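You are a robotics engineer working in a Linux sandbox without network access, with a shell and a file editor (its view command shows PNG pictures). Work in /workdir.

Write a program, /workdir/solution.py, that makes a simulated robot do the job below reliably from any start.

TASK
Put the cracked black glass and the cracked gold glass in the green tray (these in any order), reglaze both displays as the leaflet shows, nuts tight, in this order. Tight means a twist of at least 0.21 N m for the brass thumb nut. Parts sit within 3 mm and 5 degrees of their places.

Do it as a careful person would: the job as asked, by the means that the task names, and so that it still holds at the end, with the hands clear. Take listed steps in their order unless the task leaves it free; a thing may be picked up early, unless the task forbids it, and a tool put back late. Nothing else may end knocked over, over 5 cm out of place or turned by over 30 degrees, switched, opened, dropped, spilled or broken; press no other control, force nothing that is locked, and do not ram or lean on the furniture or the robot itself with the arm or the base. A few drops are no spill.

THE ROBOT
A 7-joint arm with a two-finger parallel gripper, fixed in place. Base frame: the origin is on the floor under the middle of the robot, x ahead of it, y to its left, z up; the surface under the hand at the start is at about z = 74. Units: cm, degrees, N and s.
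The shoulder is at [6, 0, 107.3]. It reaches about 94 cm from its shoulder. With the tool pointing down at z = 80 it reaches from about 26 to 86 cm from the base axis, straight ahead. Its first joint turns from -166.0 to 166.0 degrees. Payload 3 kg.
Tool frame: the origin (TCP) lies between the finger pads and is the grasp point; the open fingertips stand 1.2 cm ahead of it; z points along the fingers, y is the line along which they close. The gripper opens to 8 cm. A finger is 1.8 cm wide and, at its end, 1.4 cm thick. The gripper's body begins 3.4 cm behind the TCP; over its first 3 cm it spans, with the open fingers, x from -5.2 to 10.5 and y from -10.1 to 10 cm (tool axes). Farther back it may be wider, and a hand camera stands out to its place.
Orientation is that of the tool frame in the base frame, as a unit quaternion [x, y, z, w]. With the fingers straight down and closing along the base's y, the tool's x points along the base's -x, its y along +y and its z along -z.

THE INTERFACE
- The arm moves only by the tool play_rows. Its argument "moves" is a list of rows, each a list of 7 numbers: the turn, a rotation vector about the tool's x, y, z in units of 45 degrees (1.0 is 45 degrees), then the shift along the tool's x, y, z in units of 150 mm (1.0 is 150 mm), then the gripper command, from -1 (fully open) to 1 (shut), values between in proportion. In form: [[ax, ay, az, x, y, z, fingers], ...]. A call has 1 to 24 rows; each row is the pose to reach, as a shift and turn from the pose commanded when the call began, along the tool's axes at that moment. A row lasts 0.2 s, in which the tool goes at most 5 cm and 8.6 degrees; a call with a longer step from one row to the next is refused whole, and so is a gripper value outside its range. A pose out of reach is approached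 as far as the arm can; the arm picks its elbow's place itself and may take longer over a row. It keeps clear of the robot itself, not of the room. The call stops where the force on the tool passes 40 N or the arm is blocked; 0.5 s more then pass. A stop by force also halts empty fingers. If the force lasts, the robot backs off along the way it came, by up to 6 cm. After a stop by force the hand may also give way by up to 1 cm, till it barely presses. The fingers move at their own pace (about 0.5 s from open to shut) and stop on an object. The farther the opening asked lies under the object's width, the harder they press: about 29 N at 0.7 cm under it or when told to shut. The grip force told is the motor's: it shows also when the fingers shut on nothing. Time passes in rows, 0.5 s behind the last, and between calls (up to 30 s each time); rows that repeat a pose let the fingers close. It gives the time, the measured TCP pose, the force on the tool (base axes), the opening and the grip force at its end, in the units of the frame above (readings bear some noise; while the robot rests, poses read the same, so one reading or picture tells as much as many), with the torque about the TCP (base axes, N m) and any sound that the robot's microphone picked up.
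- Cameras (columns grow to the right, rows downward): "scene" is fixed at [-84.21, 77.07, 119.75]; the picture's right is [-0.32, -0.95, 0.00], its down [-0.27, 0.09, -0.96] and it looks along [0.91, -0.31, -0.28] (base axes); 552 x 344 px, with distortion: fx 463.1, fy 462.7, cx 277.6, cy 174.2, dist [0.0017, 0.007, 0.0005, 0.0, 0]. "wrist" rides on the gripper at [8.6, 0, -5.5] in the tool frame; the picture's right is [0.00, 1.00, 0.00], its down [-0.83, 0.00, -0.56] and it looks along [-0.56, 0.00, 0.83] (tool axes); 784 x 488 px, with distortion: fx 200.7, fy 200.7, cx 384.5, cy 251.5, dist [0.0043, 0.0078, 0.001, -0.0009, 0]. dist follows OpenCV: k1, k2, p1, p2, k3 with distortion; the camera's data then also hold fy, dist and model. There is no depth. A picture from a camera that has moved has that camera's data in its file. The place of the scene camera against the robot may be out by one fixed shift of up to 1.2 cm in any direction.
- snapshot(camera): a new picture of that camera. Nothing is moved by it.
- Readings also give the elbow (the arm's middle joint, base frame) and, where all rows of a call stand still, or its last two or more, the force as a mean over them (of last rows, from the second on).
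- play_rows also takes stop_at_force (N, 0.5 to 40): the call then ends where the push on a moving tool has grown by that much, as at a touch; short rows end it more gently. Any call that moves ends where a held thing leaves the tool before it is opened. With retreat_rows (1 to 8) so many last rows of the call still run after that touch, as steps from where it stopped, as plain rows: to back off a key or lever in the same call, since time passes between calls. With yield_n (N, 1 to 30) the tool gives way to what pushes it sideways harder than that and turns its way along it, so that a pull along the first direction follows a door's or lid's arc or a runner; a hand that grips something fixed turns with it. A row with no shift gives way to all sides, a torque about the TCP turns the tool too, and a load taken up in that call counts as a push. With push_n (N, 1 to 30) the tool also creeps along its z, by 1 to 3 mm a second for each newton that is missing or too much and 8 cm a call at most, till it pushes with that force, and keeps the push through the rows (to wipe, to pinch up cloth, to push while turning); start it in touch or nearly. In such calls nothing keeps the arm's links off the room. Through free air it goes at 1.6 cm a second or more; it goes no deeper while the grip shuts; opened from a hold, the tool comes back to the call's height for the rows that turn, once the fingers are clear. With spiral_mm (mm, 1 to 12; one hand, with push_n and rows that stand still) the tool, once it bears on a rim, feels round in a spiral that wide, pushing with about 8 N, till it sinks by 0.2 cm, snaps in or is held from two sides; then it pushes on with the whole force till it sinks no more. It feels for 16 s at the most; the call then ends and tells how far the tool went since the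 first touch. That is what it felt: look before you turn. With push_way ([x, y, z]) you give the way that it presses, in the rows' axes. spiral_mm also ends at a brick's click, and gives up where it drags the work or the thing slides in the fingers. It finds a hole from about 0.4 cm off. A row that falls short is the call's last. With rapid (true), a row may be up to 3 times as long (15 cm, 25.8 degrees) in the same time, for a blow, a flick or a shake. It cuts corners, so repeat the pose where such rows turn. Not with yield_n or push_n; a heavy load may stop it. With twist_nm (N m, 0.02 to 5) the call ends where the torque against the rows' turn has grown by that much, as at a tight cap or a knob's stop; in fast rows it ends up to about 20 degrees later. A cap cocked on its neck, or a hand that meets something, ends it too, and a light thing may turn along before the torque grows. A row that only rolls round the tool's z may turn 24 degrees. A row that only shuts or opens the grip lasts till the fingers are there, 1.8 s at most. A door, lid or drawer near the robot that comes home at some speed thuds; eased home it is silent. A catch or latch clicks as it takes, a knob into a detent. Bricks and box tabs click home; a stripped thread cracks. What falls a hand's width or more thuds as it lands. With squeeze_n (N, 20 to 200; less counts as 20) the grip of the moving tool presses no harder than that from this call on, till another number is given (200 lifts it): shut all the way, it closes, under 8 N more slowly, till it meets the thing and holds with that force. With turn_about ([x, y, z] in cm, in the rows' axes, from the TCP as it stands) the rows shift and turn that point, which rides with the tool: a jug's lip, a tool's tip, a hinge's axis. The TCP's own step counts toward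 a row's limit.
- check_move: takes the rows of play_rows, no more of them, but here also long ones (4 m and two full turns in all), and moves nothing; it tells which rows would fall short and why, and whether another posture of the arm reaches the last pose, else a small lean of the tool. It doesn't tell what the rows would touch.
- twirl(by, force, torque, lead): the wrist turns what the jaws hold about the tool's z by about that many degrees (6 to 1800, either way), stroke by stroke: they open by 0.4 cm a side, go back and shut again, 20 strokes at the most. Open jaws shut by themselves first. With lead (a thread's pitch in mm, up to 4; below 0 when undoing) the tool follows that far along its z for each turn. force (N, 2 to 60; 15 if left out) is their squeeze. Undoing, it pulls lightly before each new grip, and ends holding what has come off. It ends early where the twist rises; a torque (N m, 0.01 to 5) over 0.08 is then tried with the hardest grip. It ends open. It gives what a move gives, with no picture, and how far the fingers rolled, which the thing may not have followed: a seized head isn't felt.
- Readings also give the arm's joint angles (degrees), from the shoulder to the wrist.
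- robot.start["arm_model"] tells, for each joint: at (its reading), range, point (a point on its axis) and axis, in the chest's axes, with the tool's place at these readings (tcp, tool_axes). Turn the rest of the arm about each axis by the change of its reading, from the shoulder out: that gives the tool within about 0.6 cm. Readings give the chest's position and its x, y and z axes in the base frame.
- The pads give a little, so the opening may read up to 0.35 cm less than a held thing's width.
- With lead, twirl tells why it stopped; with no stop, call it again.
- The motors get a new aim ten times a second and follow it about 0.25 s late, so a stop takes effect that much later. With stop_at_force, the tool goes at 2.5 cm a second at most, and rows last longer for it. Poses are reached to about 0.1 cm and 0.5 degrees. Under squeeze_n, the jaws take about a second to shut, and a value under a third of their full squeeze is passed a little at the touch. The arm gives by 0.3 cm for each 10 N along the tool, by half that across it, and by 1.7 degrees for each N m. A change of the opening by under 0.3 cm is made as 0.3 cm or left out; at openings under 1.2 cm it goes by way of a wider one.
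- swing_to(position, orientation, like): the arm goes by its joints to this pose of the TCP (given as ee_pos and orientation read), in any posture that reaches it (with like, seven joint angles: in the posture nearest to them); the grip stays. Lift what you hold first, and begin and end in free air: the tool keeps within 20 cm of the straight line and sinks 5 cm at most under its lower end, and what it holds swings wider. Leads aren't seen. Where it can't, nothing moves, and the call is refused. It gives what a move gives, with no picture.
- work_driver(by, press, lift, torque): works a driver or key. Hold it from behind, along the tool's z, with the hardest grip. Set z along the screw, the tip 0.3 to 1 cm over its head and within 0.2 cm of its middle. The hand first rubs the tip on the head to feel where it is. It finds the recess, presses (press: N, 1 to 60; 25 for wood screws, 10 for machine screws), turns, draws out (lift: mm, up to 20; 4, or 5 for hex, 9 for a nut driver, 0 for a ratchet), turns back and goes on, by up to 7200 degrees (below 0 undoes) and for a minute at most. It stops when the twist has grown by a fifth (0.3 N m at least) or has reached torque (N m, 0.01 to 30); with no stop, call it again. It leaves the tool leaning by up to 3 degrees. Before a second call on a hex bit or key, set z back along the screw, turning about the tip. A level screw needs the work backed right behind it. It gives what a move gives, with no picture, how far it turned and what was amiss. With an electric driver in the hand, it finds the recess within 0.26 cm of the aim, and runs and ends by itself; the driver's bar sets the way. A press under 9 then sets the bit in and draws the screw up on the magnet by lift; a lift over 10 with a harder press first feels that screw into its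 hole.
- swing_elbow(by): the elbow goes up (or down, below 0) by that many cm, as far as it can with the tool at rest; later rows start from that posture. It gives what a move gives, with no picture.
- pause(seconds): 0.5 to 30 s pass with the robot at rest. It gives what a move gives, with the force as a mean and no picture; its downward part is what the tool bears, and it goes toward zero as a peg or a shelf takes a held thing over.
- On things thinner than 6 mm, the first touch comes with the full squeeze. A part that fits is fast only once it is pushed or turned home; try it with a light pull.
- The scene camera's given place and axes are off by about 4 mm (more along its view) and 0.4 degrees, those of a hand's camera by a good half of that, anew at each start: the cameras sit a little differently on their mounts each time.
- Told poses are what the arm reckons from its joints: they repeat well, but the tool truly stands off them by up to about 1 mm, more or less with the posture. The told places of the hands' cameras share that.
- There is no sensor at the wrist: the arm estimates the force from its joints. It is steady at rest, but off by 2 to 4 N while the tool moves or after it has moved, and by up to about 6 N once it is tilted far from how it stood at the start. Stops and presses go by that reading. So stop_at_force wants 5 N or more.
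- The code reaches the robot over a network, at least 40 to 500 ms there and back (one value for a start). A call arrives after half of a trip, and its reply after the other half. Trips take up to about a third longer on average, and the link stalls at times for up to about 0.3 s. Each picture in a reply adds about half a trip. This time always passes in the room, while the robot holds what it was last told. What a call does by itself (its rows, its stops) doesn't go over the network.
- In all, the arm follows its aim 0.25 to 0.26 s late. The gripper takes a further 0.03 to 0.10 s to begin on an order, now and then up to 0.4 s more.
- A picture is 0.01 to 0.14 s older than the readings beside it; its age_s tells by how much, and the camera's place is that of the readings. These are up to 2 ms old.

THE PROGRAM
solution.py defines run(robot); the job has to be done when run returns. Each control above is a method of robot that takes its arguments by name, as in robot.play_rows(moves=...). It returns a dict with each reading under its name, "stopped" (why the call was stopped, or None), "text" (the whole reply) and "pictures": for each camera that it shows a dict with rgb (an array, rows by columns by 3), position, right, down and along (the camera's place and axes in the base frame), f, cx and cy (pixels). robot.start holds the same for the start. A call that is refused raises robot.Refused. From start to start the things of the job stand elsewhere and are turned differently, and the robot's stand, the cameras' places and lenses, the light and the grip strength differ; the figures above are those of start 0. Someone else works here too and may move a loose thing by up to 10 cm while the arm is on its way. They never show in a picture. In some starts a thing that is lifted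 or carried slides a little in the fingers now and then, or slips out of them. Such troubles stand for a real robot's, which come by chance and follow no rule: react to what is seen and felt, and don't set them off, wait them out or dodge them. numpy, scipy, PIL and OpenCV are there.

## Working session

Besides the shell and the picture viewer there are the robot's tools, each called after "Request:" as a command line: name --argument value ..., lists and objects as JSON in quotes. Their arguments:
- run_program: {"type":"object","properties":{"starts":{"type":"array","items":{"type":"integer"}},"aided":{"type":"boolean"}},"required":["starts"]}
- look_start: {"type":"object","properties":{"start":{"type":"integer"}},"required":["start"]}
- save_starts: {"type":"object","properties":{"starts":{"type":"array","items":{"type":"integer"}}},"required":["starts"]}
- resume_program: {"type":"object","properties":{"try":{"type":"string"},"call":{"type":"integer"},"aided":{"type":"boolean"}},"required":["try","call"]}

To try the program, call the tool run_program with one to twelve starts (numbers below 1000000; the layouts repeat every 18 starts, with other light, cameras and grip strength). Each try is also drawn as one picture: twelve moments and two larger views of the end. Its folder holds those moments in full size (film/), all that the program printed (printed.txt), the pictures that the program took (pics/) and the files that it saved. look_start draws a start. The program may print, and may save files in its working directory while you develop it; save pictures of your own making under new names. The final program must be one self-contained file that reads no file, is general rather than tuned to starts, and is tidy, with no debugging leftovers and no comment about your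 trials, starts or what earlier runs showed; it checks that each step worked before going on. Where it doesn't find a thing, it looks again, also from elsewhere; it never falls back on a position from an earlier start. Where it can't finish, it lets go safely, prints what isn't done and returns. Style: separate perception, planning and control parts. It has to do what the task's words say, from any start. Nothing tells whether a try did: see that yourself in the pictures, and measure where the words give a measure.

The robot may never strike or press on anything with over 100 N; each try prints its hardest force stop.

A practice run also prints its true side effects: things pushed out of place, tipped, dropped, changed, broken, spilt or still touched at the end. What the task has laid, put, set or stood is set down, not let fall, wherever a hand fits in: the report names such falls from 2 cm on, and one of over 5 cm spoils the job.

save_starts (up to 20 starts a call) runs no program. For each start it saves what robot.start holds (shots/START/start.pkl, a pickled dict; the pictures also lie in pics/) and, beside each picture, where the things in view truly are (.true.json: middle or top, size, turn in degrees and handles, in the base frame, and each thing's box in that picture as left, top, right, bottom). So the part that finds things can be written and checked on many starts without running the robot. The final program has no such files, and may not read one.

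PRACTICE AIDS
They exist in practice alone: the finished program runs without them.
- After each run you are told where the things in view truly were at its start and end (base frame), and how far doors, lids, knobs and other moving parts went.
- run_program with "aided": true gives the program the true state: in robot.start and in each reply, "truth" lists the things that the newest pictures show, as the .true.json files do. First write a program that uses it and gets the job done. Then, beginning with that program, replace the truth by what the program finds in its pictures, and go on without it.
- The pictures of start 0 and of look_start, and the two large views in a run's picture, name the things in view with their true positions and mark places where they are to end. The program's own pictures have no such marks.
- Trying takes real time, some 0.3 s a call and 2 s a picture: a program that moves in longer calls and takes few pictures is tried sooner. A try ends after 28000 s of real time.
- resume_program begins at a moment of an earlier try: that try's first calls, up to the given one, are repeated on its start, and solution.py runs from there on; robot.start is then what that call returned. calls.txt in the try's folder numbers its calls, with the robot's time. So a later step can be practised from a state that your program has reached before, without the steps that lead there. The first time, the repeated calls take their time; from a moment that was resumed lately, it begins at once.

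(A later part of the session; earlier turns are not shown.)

View /tmp/a.png

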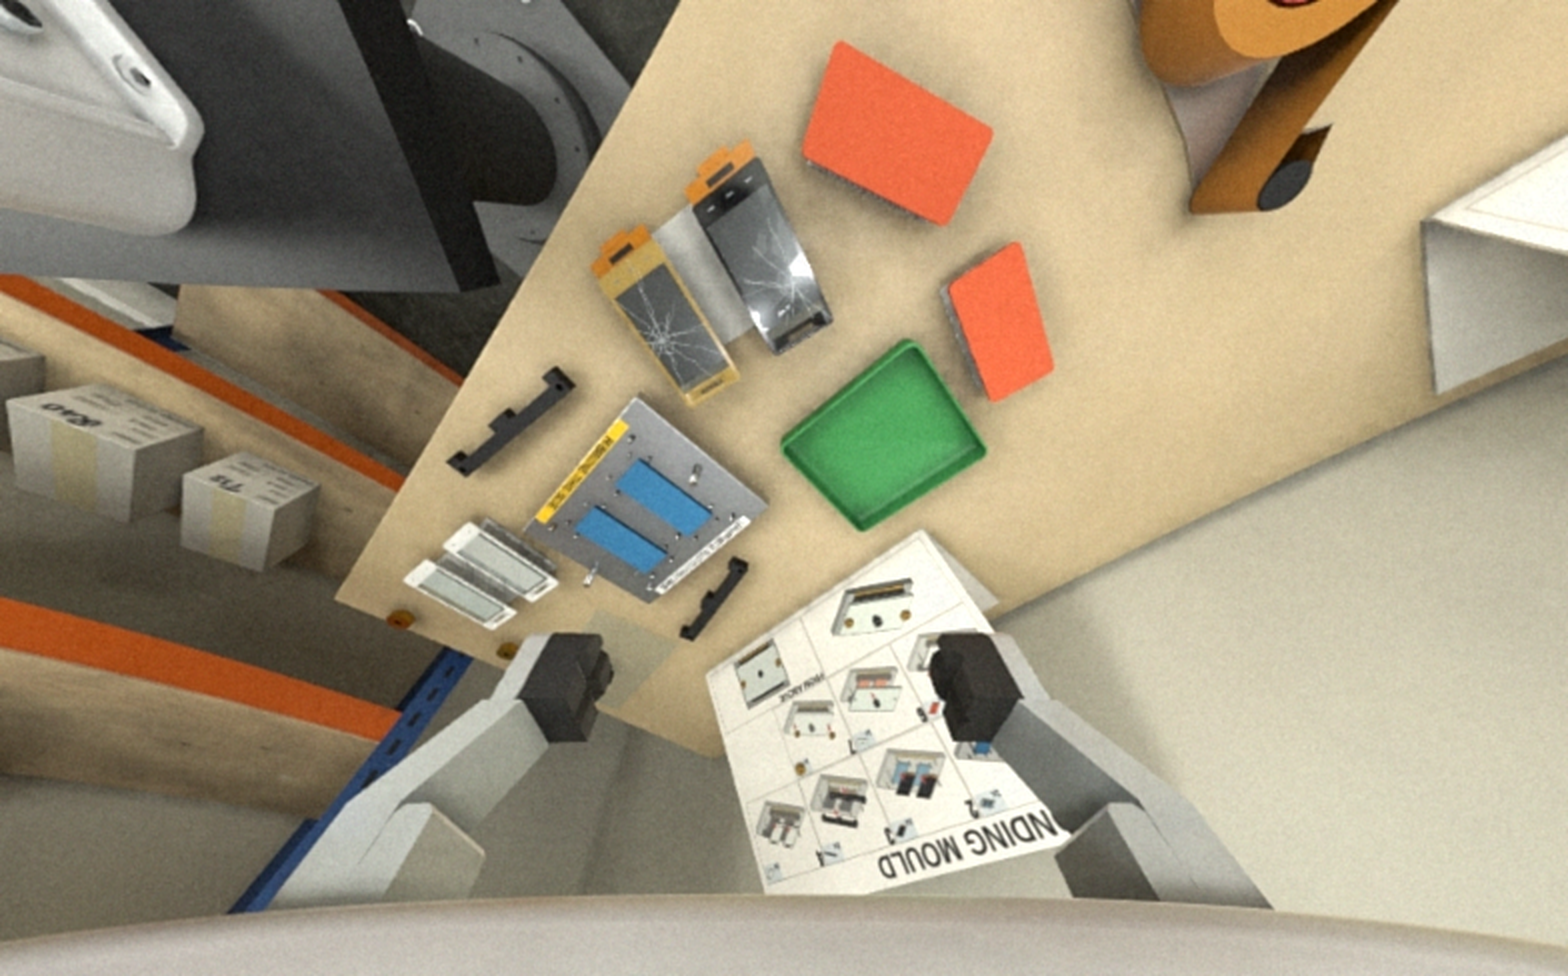

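View /tmp/b.png

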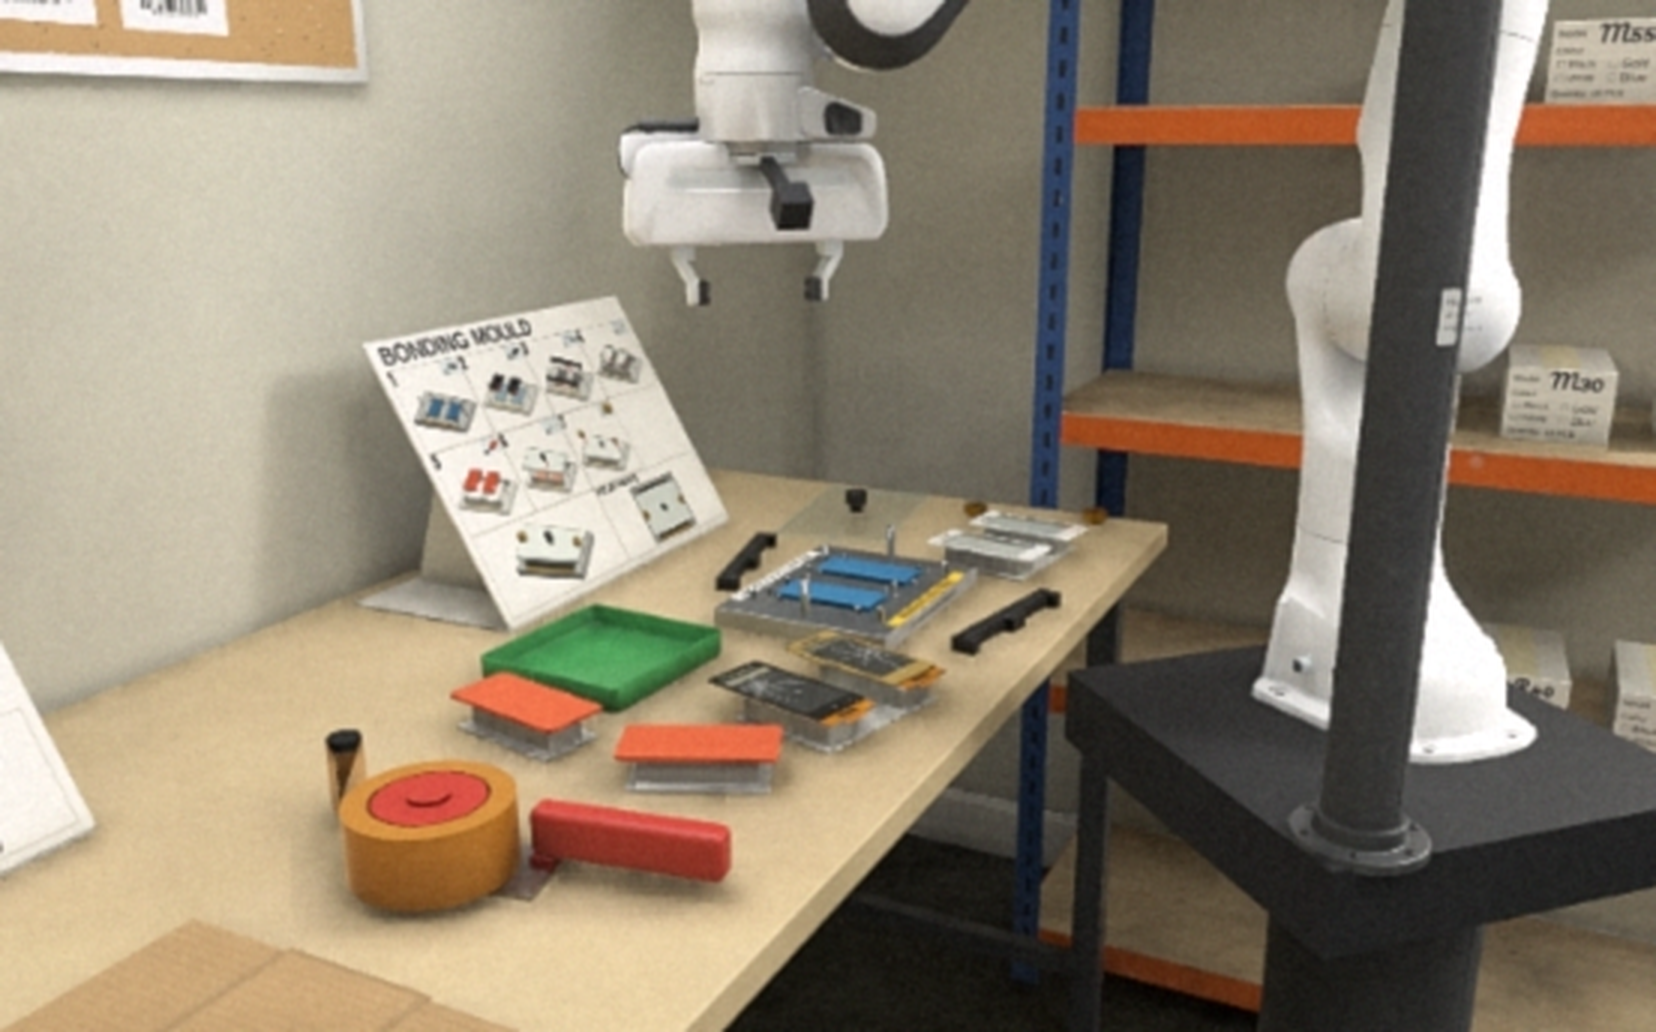

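View /tmp/m0.png

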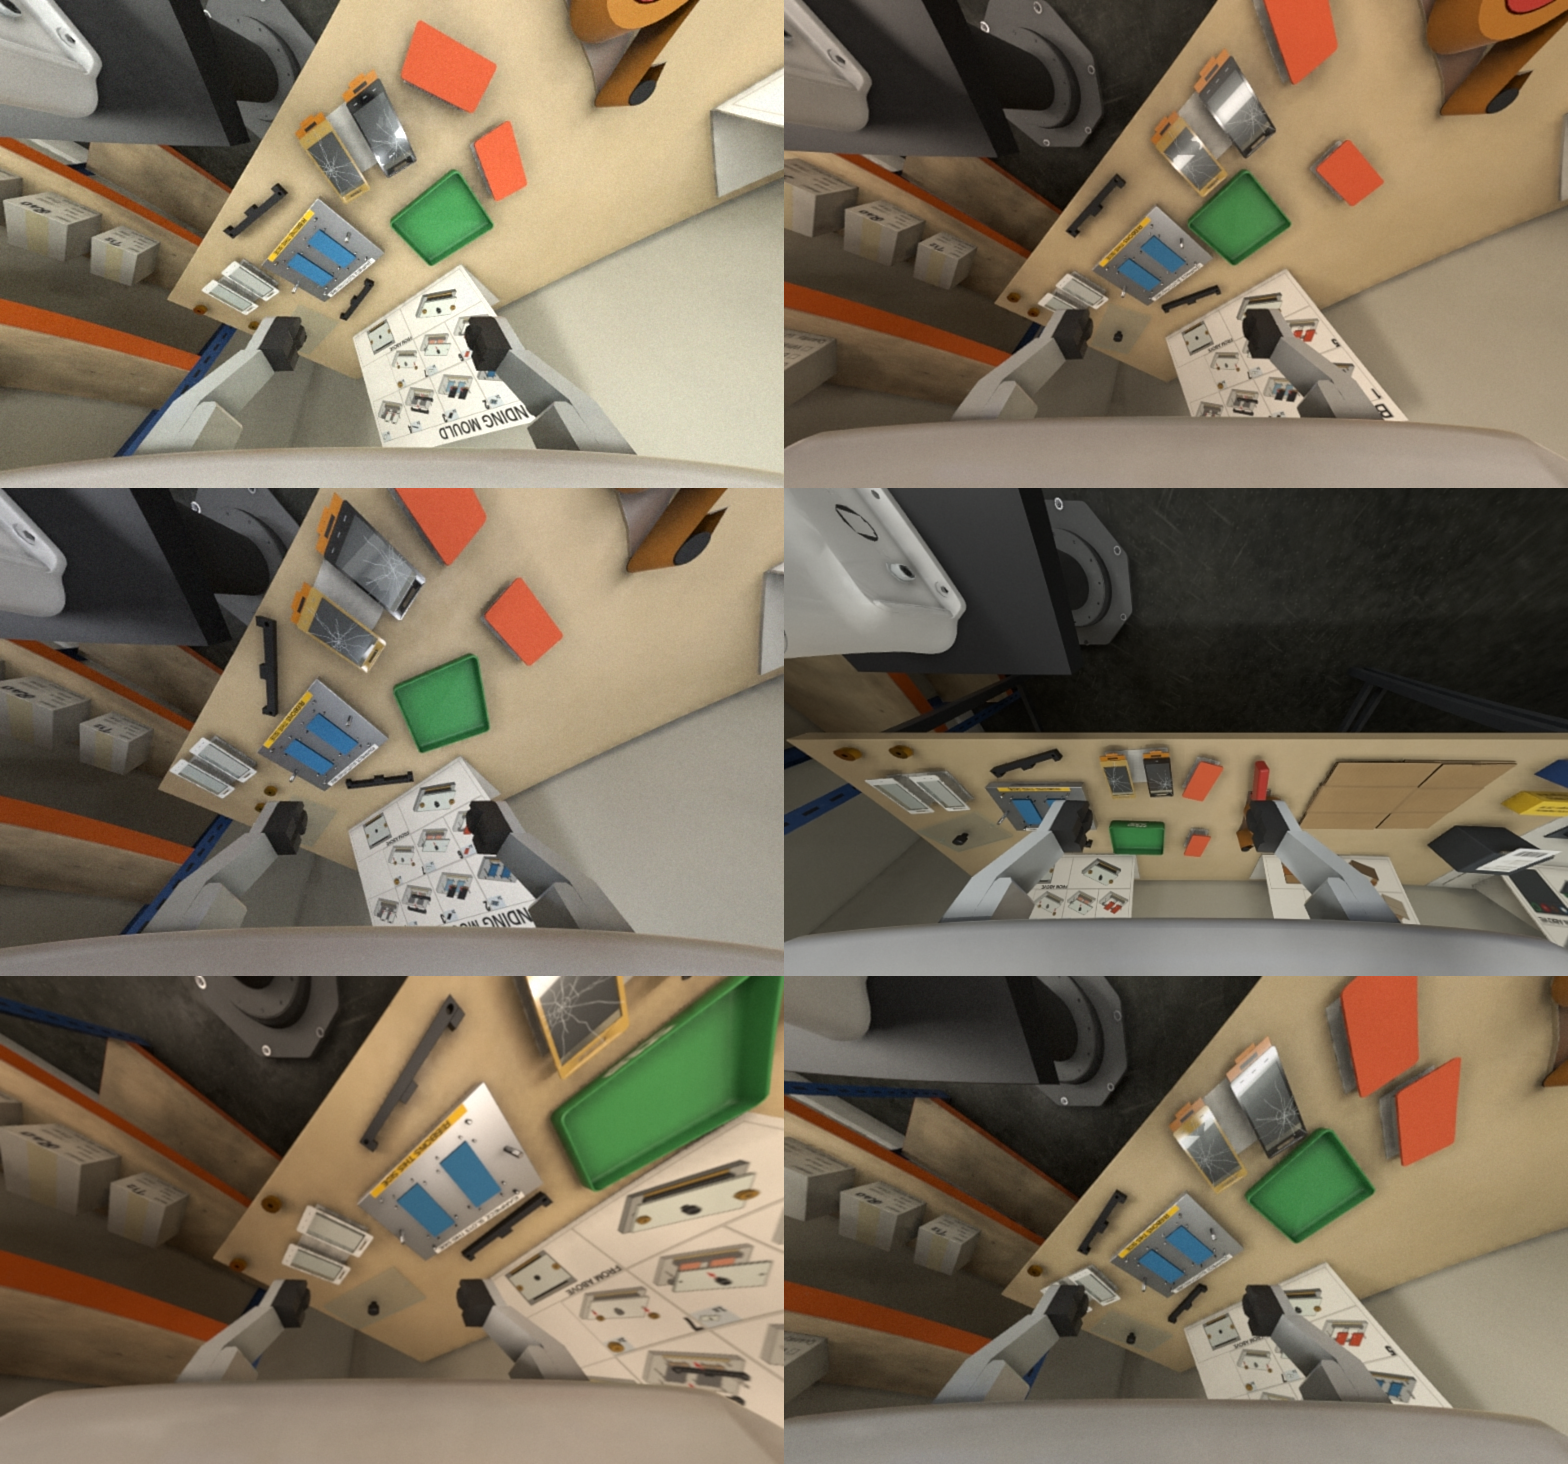

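View /tmp/m1.png

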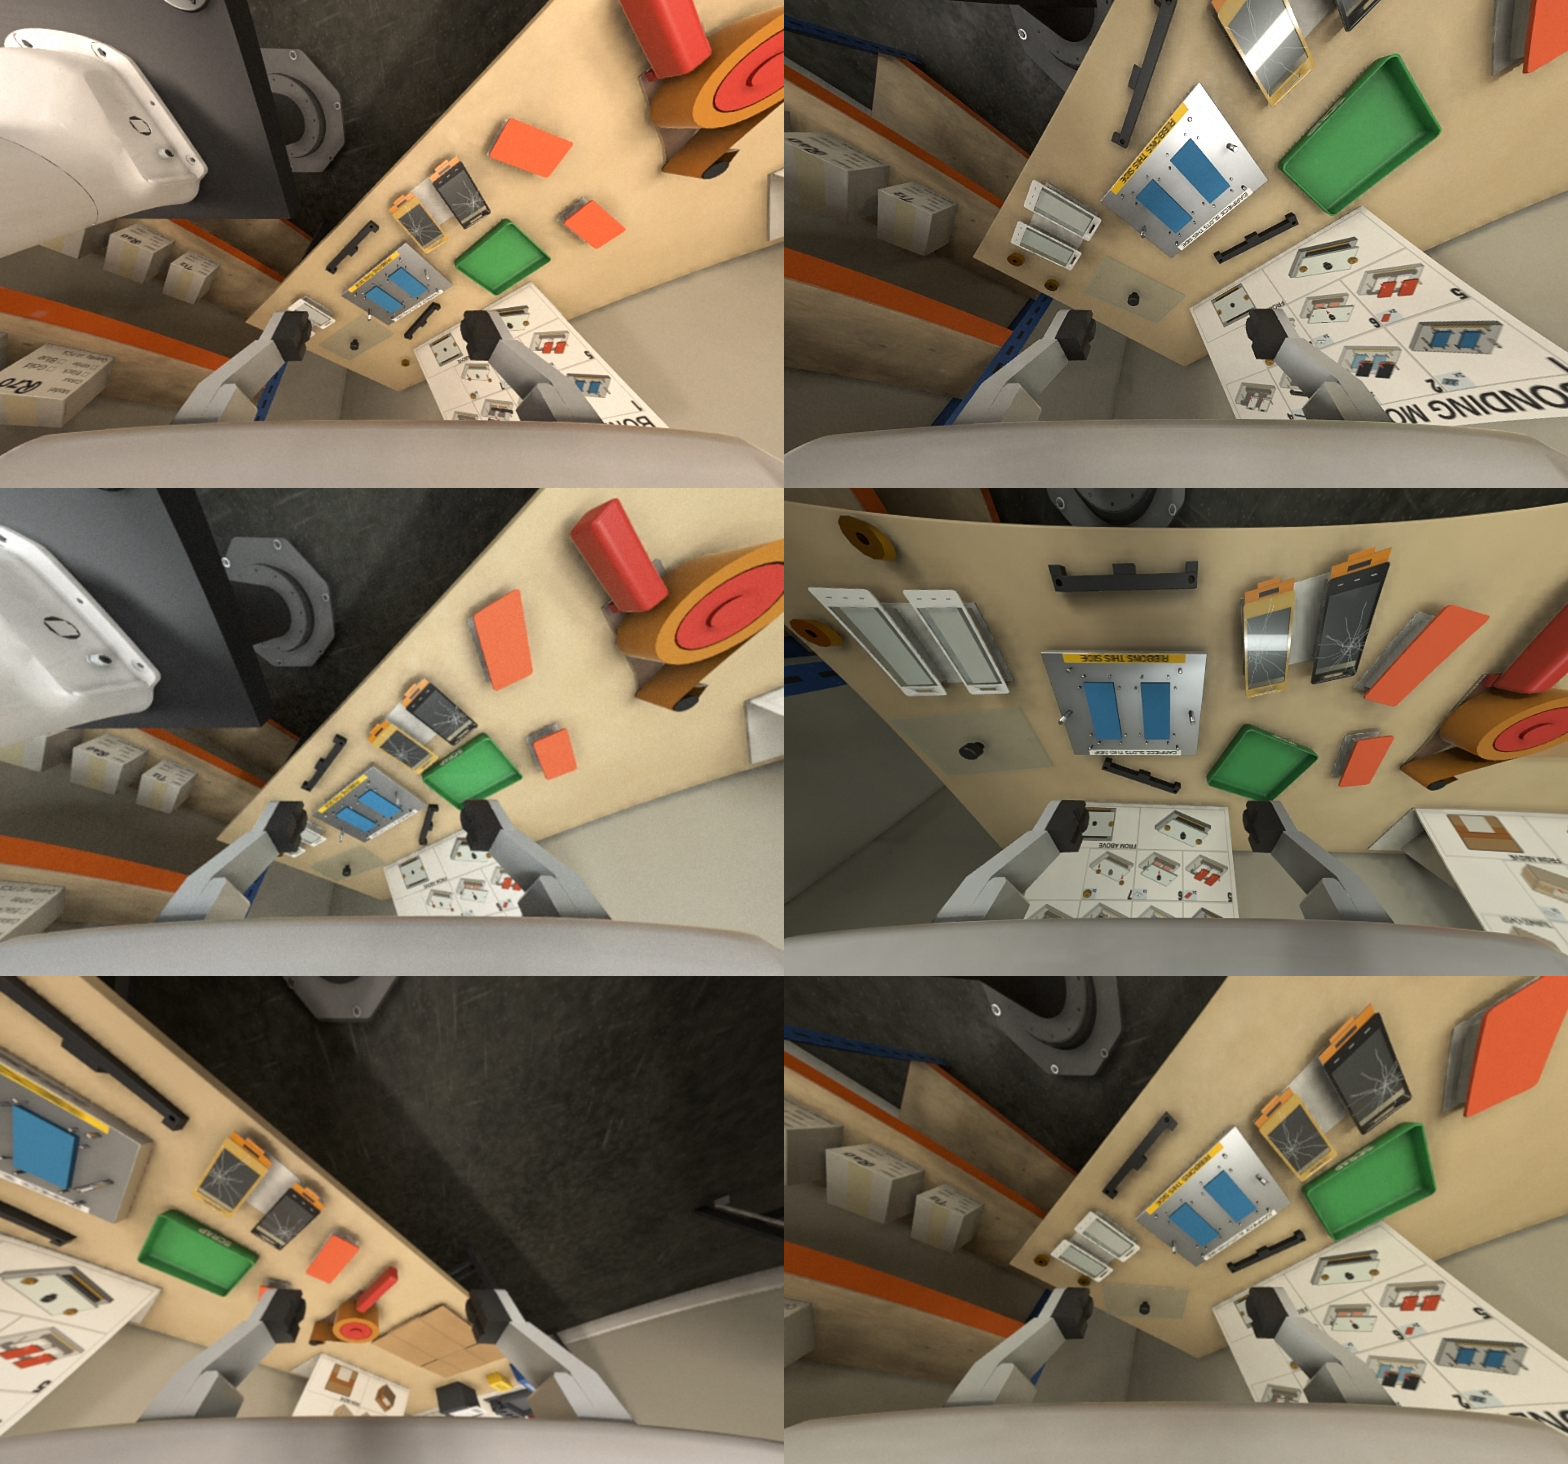

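View /tmp/m2.png

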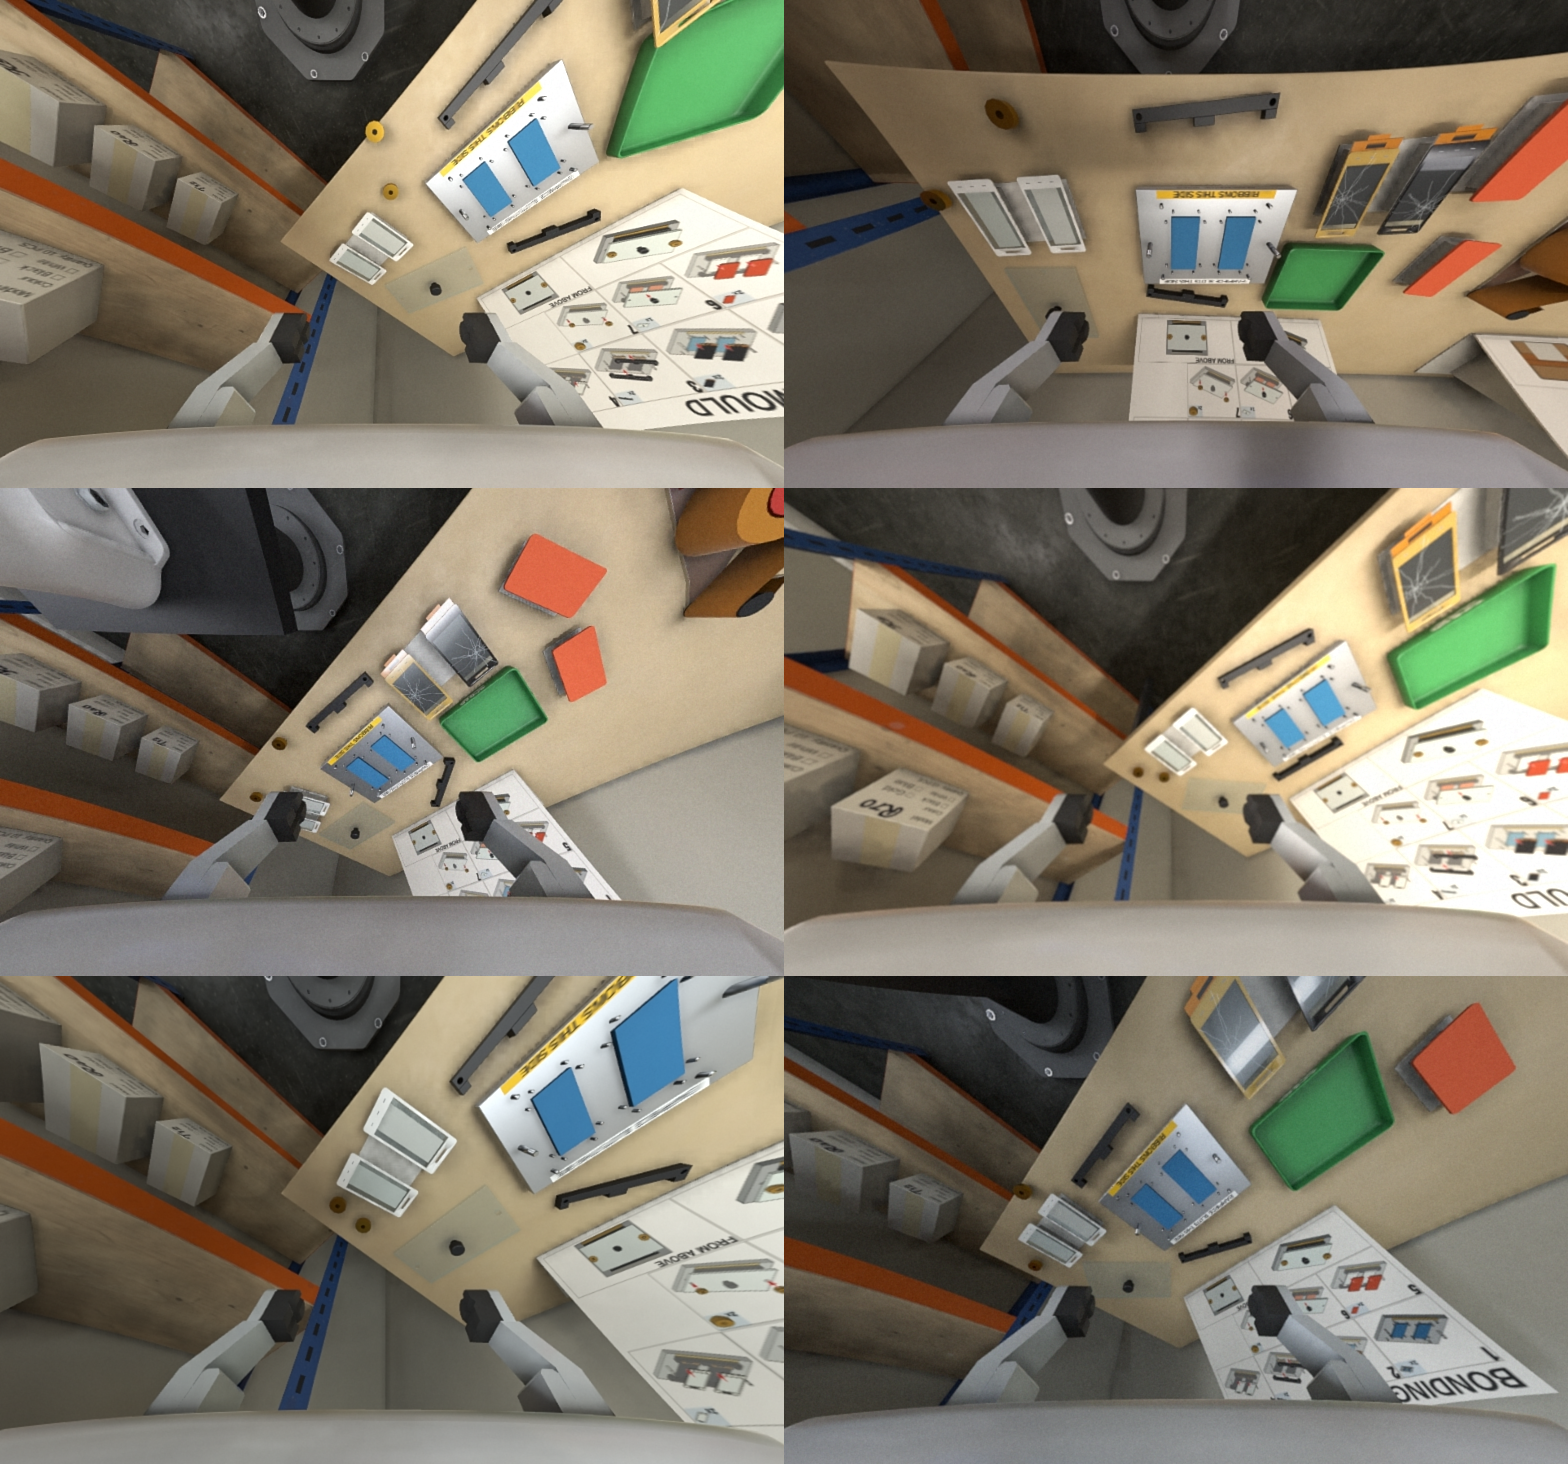

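```bash
cd /workdir && cat > /tmp/tab.py <<'E'
import json,pickle,numpy as np
for s in range(18):
    d=pickle.load(open(f'shots/{s}/start.pkl','rb'))
    T={}
    for c in ['scene','wrist']:
        for t in json.load(open(f'shots/{s}/pics/000_{c}.true.json'))['things']:
            T[(t['name'],tuple(t.get('centre',t.get('top'))))]=t
    w=d['pictures']['wrist']
    print('==',s,d['ee_pos'],d['orientation'],'f',w['f'],w['cx'],w['cy'],w['dist'],w['model'],w['rgb'].shape,np.round(w['position']-d['ee_pos'],2),w['along'], 'sh',d['arm_model']['point'][0],d['chest position'])
    print('   scene',d['pictures']['scene']['position'],d['pictures']['scene']['f'],d['pictures']['scene']['rgb'].shape)
    if s<3:
      for k in sorted(T): print('   ',k,T[k]['yaw'],T[k]['size'])
    else: print('   ', '; '.join(f"{''.join(w[0] for w in k[0].split())} {k[1][0]:.0f},{k[1][1]:.0f},{T[k]['yaw']:.0f}" for k in sorted(T)), [k[1][2] for k in T if k[0]=='scrap'])
E
python3 /tmp/tab.py
```

```text
== 0 [19.92, 48.06, 108.16] [0.0, 1.0, 0.0, 0.0] f 200.7 384.5 251.5 [ 0.0043  0.0078  0.001  -0.0009  0.    ] radial (488, 784, 3) [-8.54 -0.01  5.44] [ 0.5629 -0.     -0.8265] sh [6.0, 0.0, 0.0] [0.03, 0.0, 107.3]
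   scene [-84.21  77.07 119.75] 463.1 (344, 552, 3)
    ('bare display', (12.8, 47.1, 76.6)) -59.0 [5.4, 11.2, 0.2]
    ('bare display', (17.5, 39.2, 76.6)) -59.0 [5.4, 11.2, 0.2]
    ('black guide bar', (28.2, 21.6, 74.7)) -55.0 [17.0, 2.4, 1.5]
    ('black guide bar', (54.4, 40.1, 74.7)) -30.0 [17.0, 2.4, 1.5]
    ('brass thumb nut', (57.5, -3.8, 74.7)) 20.0 [3.0, 3.0, 1.5]
    ('brass thumb nut', (65.1, 8.4, 74.7)) 166.0 [3.0, 3.0, 1.5]
    ('clear press plate', (69.1, 22.5, 75.7)) -36.0 [22.0, 13.2, 3.5]
    ('cracked black glass', (14.1, 47.9, 76.8)) -59.0 [5.8, 12.2, 0.2]
    ('cracked gold glass', (18.8, 40.0, 76.8)) -59.0 [5.8, 12.2, 0.2]
    ('display rest', (15.1, 43.1, 75.2)) -59.0 [14.0, 10.0, 2.5]
    ('new white glass', (45.7, 15.6, 76.6)) -53.0 [5.8, 12.2, 0.2]
    ('new white glass', (51.3, 8.3, 76.6)) -53.0 [5.8, 12.2, 0.2]
    ('orange press pad', (6.9, 56.6, 76.7)) -20.0 [5.6, 11.8, 0.4]
    ('orange press pad', (18.6, 67.9, 76.7)) -56.0 [5.6, 11.8, 0.4]
    ('press pad rest', (6.9, 56.6, 75.2)) -20.0 [5.6, 10.4, 2.5]
    ('scrap', (30.2, 59.8, 74.4)) 132.0 [15.4, 14.4]
== 1 [18.87, 51.92, 107.87] [0.0, 1.0, 0.0, 0.0] f 200.7 384.5 251.5 [ 0.0043  0.0078  0.001  -0.0009  0.    ] radial (488, 784, 3) [-8.57  0.01  5.43] [ 5.614e-01  3.000e-04 -8.275e-01] sh [6.0, 0.0, 0.0] [0.01, 0.01, 107.31]
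   scene [-93.37  72.39 118.67] 463.1 (344, 552, 3)
    ('bare display', (8.8, 61.4, 76.6)) -45.0 [5.4, 11.2, 0.2]
    ('bare display', (15.3, 55.0, 76.6)) -45.0 [5.4, 11.2, 0.2]
    ('black guide bar', (25.6, 36.8, 74.7)) 133.0 [17.0, 2.4, 1.5]
    ('black guide bar', (52.4, 57.9, 74.7)) 118.0 [17.0, 2.4, 1.5]
    ('brass thumb nut', (51.0, 9.9, 74.7)) 57.0 [3.0, 3.0, 1.5]
    ('brass thumb nut', (57.2, 12.9, 74.7)) 116.0 [3.0, 3.0, 1.5]
    ('clear press plate', (67.1, 36.1, 75.7)) -25.0 [22.0, 13.2, 3.5]
    ('cracked black glass', (9.9, 62.6, 76.8)) -45.0 [5.8, 12.2, 0.2]
    ('cracked gold glass', (16.4, 56.1, 76.8)) -45.0 [5.8, 12.2, 0.2]
    ('display rest', (12.1, 58.2, 75.2)) -45.0 [14.0, 10.0, 2.5]
    ('green tray', (28.7, 66.5, 75.2)) -133.0 [16.0, 15.0, 2.5]
    ('new white glass', (47.6, 29.9, 76.6)) -46.0 [5.8, 12.2, 0.2]
    ('new white glass', (54.0, 23.2, 76.6)) -46.0 [5.8, 12.2, 0.2]
    ('orange press pad', (0.6, 68.1, 76.7)) -51.0 [5.6, 11.8, 0.4]
    ('orange press pad', (19.1, 83.7, 76.7)) -35.0 [5.6, 11.8, 0.4]
    ('scrap', (28.7, 66.5, 74.4)) -133.0 [15.4, 14.4]
== 2 [18.56, 50.86, 105.81] [0.001, 1.0, 0.0, 0.0] f 200.7 384.5 251.5 [ 0.0043  0.0078  0.001  -0.0009  0.    ] radial (488, 784, 3) [-8.53  0.04  5.4 ] [ 0.5617 -0.002  -0.8273] sh [6.0, 0.0, 0.0] [0.01, 0.02, 107.3]
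   scene [-61.26  43.21 121.56] 463.1 (344, 552, 3)
    ('bare display', (5.8, 48.4, 76.6)) -34.0 [5.4, 11.2, 0.2]
    ('bare display', (13.3, 43.2, 76.6)) -34.0 [5.4, 11.2, 0.2]
    ('black guide bar', (20.4, 30.3, 74.7)) -16.0 [17.0, 2.4, 1.5]
    ('black guide bar', (47.3, 49.5, 74.7)) -81.0 [17.0, 2.4, 1.5]
    ('brass thumb nut', (50.9, 21.1, 74.7)) 175.0 [3.0, 3.0, 1.5]
    ('brass thumb nut', (57.7, 16.3, 74.7)) -131.0 [3.0, 3.0, 1.5]
    ('clear press plate', (66.1, 25.9, 75.7)) 150.0 [22.0, 13.2, 3.5]
    ('cracked black glass', (6.7, 49.7, 76.8)) -34.0 [5.8, 12.2, 0.2]
    ('cracked gold glass', (14.2, 44.5, 76.8)) -34.0 [5.8, 12.2, 0.2]
    ('display rest', (9.5, 45.8, 75.2)) -34.0 [14.0, 10.0, 2.5]
    ('green tray', (27.3, 62.1, 75.2)) -156.0 [16.0, 15.0, 2.5]
    ('new white glass', (39.5, 15.4, 76.6)) -53.0 [5.8, 12.2, 0.2]
    ('new white glass', (45.0, 8.1, 76.6)) -53.0 [5.8, 12.2, 0.2]
    ('orange press pad', (0.5, 56.5, 76.7)) -42.0 [5.6, 11.8, 0.4]
    ('orange press pad', (13.2, 71.5, 76.7)) -37.0 [5.6, 11.8, 0.4]
    ('scrap', (27.3, 62.1, 74.4)) -156.0 [15.4, 14.4]
== 3 [14.56, 38.57, 104.21] [0.0, 1.0, 0.0, 0.0] f 200.7 384.5 251.5 [ 0.0043  0.0078  0.001  -0.0009  0.    ] radial (488, 784, 3) [-8.58 -0.04  5.42] [ 5.617e-01 -4.000e-04 -8.273e-01] sh [6.0, 0.0, 0.0] [-0.0, -0.0, 107.31]
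   scene [-43.95 103.67 112.44] 463.1 (344, 552, 3)
    bd 37,36,-86; bd 38,27,-86; bgb 36,6,108; bgb 68,6,-108; btn 32,-18,82; btn 33,-28,129; cpp 64,-22,112; cbg 39,36,-86; cgg 40,27,-86; dr 38,32,-86; nwg 44,-15,-85; nwg 45,-24,-85; opp 40,46,-108; opp 68,47,-101; ppr 40,46,-108; s 66,29,-93 [74.4]
== 4 [41.3, 37.75, 99.28] [0.0, 1.0, 0.0, 0.0] f 200.7 384.5 251.5 [ 0.0043  0.0078  0.001  -0.0009  0.    ] radial (488, 784, 3) [-8.55  0.03  5.42] [ 5.621e-01 -3.000e-04 -8.270e-01] sh [6.0, 0.0, 0.0] [0.02, -0.01, 107.29]
   scene [-84.46  64.98 124.45] 463.1 (344, 552, 3)
    bd 18,61,-46; bd 24,55,-46; bgb 32,40,144; bgb 54,60,142; bm 46,48,-45; btn 48,19,107; btn 62,8,105; cpp 76,35,-52; cbg 19,62,-46; cgg 26,56,-46; ngr 57,27,-32; nwg 53,29,-32; nwg 61,24,-32; opp 9,70,-42; opp 22,79,-67; s 35,71,-45 [74.4]
== 5 [25.57, 39.18, 102.84] [0.0, 1.0, 0.0, 0.0] f 200.7 384.5 251.5 [ 0.0043  0.0078  0.001  -0.0009  0.    ] radial (488, 784, 3) [-8.58  0.02  5.43] [ 5.621e-01  6.000e-04 -8.271e-01] sh [6.0, 0.0, 0.0] [0.0, -0.0, 107.3]
   scene [-52.33  59.37 110.51] 463.1 (344, 552, 3)
    bd 18,52,-51; bd 24,45,-51; bgb 39,26,143; bgb 65,44,152; bm 46,41,-45; btn 52,8,-101; btn 68,6,-173; cpp 80,28,-128; cbg 19,53,-51; cgg 25,46,-51; dr 21,48,-51; nwg 56,22,-60; nwg 61,14,-60; opp 12,63,-51; opp 21,74,-53; s 32,64,51 [74.4]
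== 6 [7.02, 41.47, 107.53] [0.0, 1.0, -0.001, 0.0] f 200.7 384.5 251.5 [ 0.0043  0.0078  0.001  -0.0009  0.    ] radial (488, 784, 3) [-8.55  0.03  5.42] [ 0.5618 -0.0012 -0.8273] sh [6.0, 0.0, 0.0] [0.02, 0.01, 107.3]
   scene [-50.89  46.37 127.1 ] 463.1 (344, 552, 3)
    bd 10,55,-50; bd 16,48,-50; bgb 24,34,138; bgb 50,52,154; btn 56,11,-49; btn 73,49,163; cpp 59,32,-45; cbg 11,56,-50; cgg 17,49,-50; dr 13,51,-50; nwg 44,21,-49; nwg 50,14,-49; opp 3,65,-17; opp 17,83,-32; ppr 3,65,-17; s 26,68,-127 [74.4]
== 7 [37.08, 31.35, 104.96] [0.0, 1.0, 0.0, 0.0] f 200.7 384.5 251.5 [ 0.0043  0.0078  0.001  -0.0009  0.    ] radial (488, 784, 3) [-8.63  0.02  5.43] [ 5.630e-01  4.000e-04 -8.265e-01] sh [6.0, 0.0, 0.0] [0.01, 0.01, 107.3]
   scene [-57.77  37.94 112.01] 463.1 (344, 552, 3)
    bd 14,48,-44; bd 20,42,-44; bgb 25,28,-27; bgb 50,49,-55; bm 39,34,-45; btn 54,-2,34; btn 62,3,-77; cpp 66,23,-125; cbg 15,50,-44; cgg 21,43,-44; ngr 47,10,-37; nwg 43,12,-37; nwg 50,7,-37; opp 3,55,-71; opp 20,72,-47; s 33,60,-36 [74.4]
== 8 [5.55, 44.96, 101.74] [0.0, 1.0, 0.001, 0.0] f 200.7 384.5 251.5 [ 0.0043  0.0078  0.001  -0.0009  0.    ] radial (488, 784, 3) [-8.55 -0.01  5.43] [ 0.5624  0.002  -0.8269] sh [6.0, 0.0, 0.0] [-0.01, 0.02, 107.3]
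   scene [-61.42  49.46 113.41] 463.1 (344, 552, 3)
    bd 12,54,-39; bd 19,48,-39; bgb 25,32,-36; bgb 48,57,176; btn 39,17,-44; btn 61,12,-22; cpp 70,32,-55; cbg 13,55,-39; cgg 20,49,-39; dr 15,51,-39; nwg 48,23,-49; nwg 54,16,-49; opp 2,62,-60; opp 22,78,-54; ppr 2,62,-60; s 28,64,-45 [74.4]
== 9 [45.38, 17.18, 100.32] [0.0, 1.0, 0.0, 0.0] f 200.7 384.5 251.5 [ 0.0043  0.0078  0.001  -0.0009  0.    ] radial (488, 784, 3) [-8.53  0.01  5.42] [ 5.631e-01  3.000e-04 -8.265e-01] sh [6.0, 0.0, 0.0] [-0.0, -0.01, 107.31]
   scene [ 19.55 131.47 139.31] 463.1 (344, 552, 3)
    bd 38,39,-76; bd 41,30,-76; bgb 34,12,-88; bgb 67,12,-116; bm 52,11,-90; btn 32,-14,80; btn 41,-28,131; cpp 59,-18,96; cbg 40,39,-76; cgg 42,30,-76; dr 40,34,-76; nwg 42,-10,-88; nwg 43,-19,-88; opp 44,51,-105; opp 62,54,-79; s 64,35,-112 [74.4]
== 10 [51.57, 15.05, 99.81] [-0.001, 1.0, 0.0, 0.0] f 200.7 384.5 251.5 [ 0.0043  0.0078  0.001  -0.0009  0.    ] radial (488, 784, 3) [-8.53 -0.03  5.43] [ 5.621e-01  4.000e-04 -8.270e-01] sh [6.0, 0.0, 0.0] [0.01, -0.01, 107.29]
   scene [ 96.52  91.12 125.2 ] 463.1 (344, 552, 3)
    bd 53,-7,-138; bd 60,-0,-138; bgb 40,-17,38; bgb 60,-47,30; btn 18,-56,-53; cpp 38,-60,-114; cbg 61,-2,-138; cgg 54,-8,-138; dr 57,-4,-138; nwg 22,-45,-129; nwg 28,-38,-129; opp 70,5,-126; opp 84,-11,-112; ppr 70,5,-126; rtg 86,10,-35; s 71,-21,-135 [74.4]
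== 11 [36.24, 39.79, 103.28] [0.0, 1.0, 0.0, 0.0] f 200.7 384.5 251.5 [ 0.0043  0.0078  0.001  -0.0009  0.    ] radial (488, 784, 3) [-8.57 -0.02  5.43] [ 5.620e-01  7.000e-04 -8.271e-01] sh [6.0, 0.0, 0.0] [0.01, -0.01, 107.3]
   scene [-50.7   50.76 127.66] 463.1 (344, 552, 3)
    bd 26,64,-41; bd 33,58,-41; bgb 37,34,137; bgb 57,61,-54; bm 46,48,-45; btn 59,11,-82; btn 66,19,50; cpp 75,33,-96; cbg 27,65,-41; cgg 34,59,-41; dr 29,61,-41; nwg 52,28,-46; nwg 58,21,-46; opp 9,67,-79; opp 25,79,-56; s 42,74,-47 [74.4]
== 12 [43.06, 22.36, 107.5] [0.0, 1.0, 0.0, 0.0] f 200.7 384.5 251.5 [ 0.0043  0.0078  0.001  -0.0009  0.    ] radial (488, 784, 3) [-8.59  0.03  5.42] [ 0.5629  0.0009 -0.8265] sh [6.0, 0.0, 0.0] [0.0, -0.01, 107.31]
   scene [-74.3  101.04 127.48] 463.1 (344, 552, 3)
    bd 14,60,-46; bd 21,53,-46; bgb 29,37,139; bgb 55,58,-61; bm 43,44,-45; btn 36,21,-86; btn 46,24,52; cpp 70,35,-57; cbg 15,61,-46; cgg 22,54,-46; ngr 59,19,-38; nwg 56,22,-38; nwg 63,16,-38; opp 8,69,-59; opp 21,81,-44; s 31,66,-72 [74.4]
== 13 [42.76, -0.94, 98.77] [0.0, 1.0, 0.0, 0.0] f 200.7 384.5 251.5 [ 0.0043  0.0078  0.001  -0.0009  0.    ] radial (488, 784, 3) [-8.6  -0.02  5.41] [ 5.629e-01  5.000e-04 -8.265e-01] sh [6.0, 0.0, 0.0] [-0.0, 0.01, 107.3]
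   scene [-24.3  105.41 143.46] 463.1 (344, 552, 3)
    bd 42,34,-87; bd 42,25,-87; bgb 34,4,95; bgb 65,3,-101; bm 52,6,-90; btn 34,-20,90; btn 44,-35,15; cpp 69,-25,-179; cbg 43,34,-87; cgg 44,25,-87; ngr 47,-22,-86; nwg 47,-18,-86; nwg 47,-27,-86; opp 38,43,-89; opp 57,47,-98; s 60,27,88 [74.4]
== 14 [20.31, 38.0, 105.87] [0.0, 1.0, 0.0, 0.0] f 200.7 384.5 251.5 [ 0.0043  0.0078  0.001  -0.0009  0.    ] radial (488, 784, 3) [-8.56 -0.03  5.44] [ 5.638e-01 -2.000e-04 -8.259e-01] sh [6.0, 0.0, 0.0] [0.0, -0.01, 107.29]
   scene [-52.48  37.31 119.18] 463.1 (344, 552, 3)
    bd 17,50,-43; bd 24,43,-43; bgb 28,29,130; bgb 51,53,-4; bm 43,37,-45; btn 38,15,-63; btn 56,3,28; cpp 71,29,-44; cbg 18,51,-43; cgg 25,45,-43; dr 20,46,-43; nwg 56,17,-25; nwg 65,13,-25; opp 10,61,-18; opp 21,71,-50; s 32,60,-45 [74.4]
== 15 [38.5, 15.73, 108.29] [-0.002, 1.0, 0.001, 0.001] f 200.7 384.5 251.5 [ 0.0043  0.0078  0.001  -0.0009  0.    ] radial (488, 784, 3) [-8.51 -0.02  5.42] [ 0.5633  0.0035 -0.8263] sh [6.0, 0.0, 0.0] [-0.01, 0.0, 107.32]
   scene [-81.19  50.42 129.19] 463.1 (344, 552, 3)
    bd 20,58,-47; bd 27,51,-47; bgb 39,33,120; bgb 63,50,-43; btn 67,8,-60; btn 69,15,112; cpp 77,32,-96; cbg 22,59,-47; cgg 28,52,-47; ngr 57,20,-45; nwg 54,23,-45; nwg 60,16,-45; opp 16,68,-51; opp 31,83,-42; s 38,66,-45 [74.4]
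== 16 [44.23, 17.31, 101.97] [-0.001, 1.0, 0.0, 0.0] f 200.7 384.5 251.5 [ 0.0043  0.0078  0.001  -0.0009  0.    ] radial (488, 784, 3) [-8.59 -0.01  5.44] [ 0.5619  0.001  -0.8272] sh [6.0, 0.0, 0.0] [-0.01, 0.0, 107.28]
   scene [-50.49  74.37 128.97] 406.1 (344, 552, 3)
    bd 8,56,-50; bd 14,49,-50; bgb 29,32,140; bgb 50,56,109; bm 36,44,-45; btn 53,9,116; btn 57,13,-40; cpp 61,32,-45; cbg 10,57,-50; cgg 15,50,-50; ngr 45,19,-31; nwg 41,21,-31; nwg 49,16,-31; opp -0,62,-36; opp 9,75,-71; s 25,70,-43 [74.4]
== 17 [35.26, 43.51, 105.52] [-0.001, 1.0, 0.0, 0.0] f 200.7 384.5 251.5 [ 0.0043  0.0078  0.001  -0.0009  0.    ] radial (488, 784, 3) [-8.61 -0.04  5.43] [ 5.629e-01  3.000e-04 -8.265e-01] sh [6.0, 0.0, 0.0] [-0.01, -0.01, 107.31]
   scene [-54.03  56.31 116.83] 463.1 (344, 552, 3)
    bd 14,57,-42; bd 21,51,-42; bgb 35,32,136; bgb 57,54,-68; bm 43,44,-45; btn 43,16,99; btn 62,11,27; cpp 69,33,90; cbg 15,58,-42; cgg 22,52,-42; dr 17,54,-42; nwg 49,24,-45; nwg 55,18,-45; opp 6,64,-53; opp 25,81,-32; s 32,67,-45 [74.4]
```

Request:
look_start --start 9

```text
t: 0.0
ee_pos: [45.38, 17.18, 100.32]
orientation: [0.0, 1.0, 0.0, 0.0]
wrist_force: [0.0, 0.0, 0.0]
ft_torque: [0.0, 0.0, 0.0]
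grip_width: 8.02
gripper_force: 0.1
joint angles: [23.5, -15.1, 0.1, 146.0, 0.0, 49.0, 23.5]
elbow: [5.8, -0.08, 139.99]
chest position: [-0.0, -0.01, 107.31]
chest axes: [[1.0, 0.0, 0.0], [0.0, 1.0, 0.0], [0.0, 0.0, 1.0]]
pictures: runs/002_start9/pics/000_scene.png, runs/002_start9/pics/000_wrist.png
```

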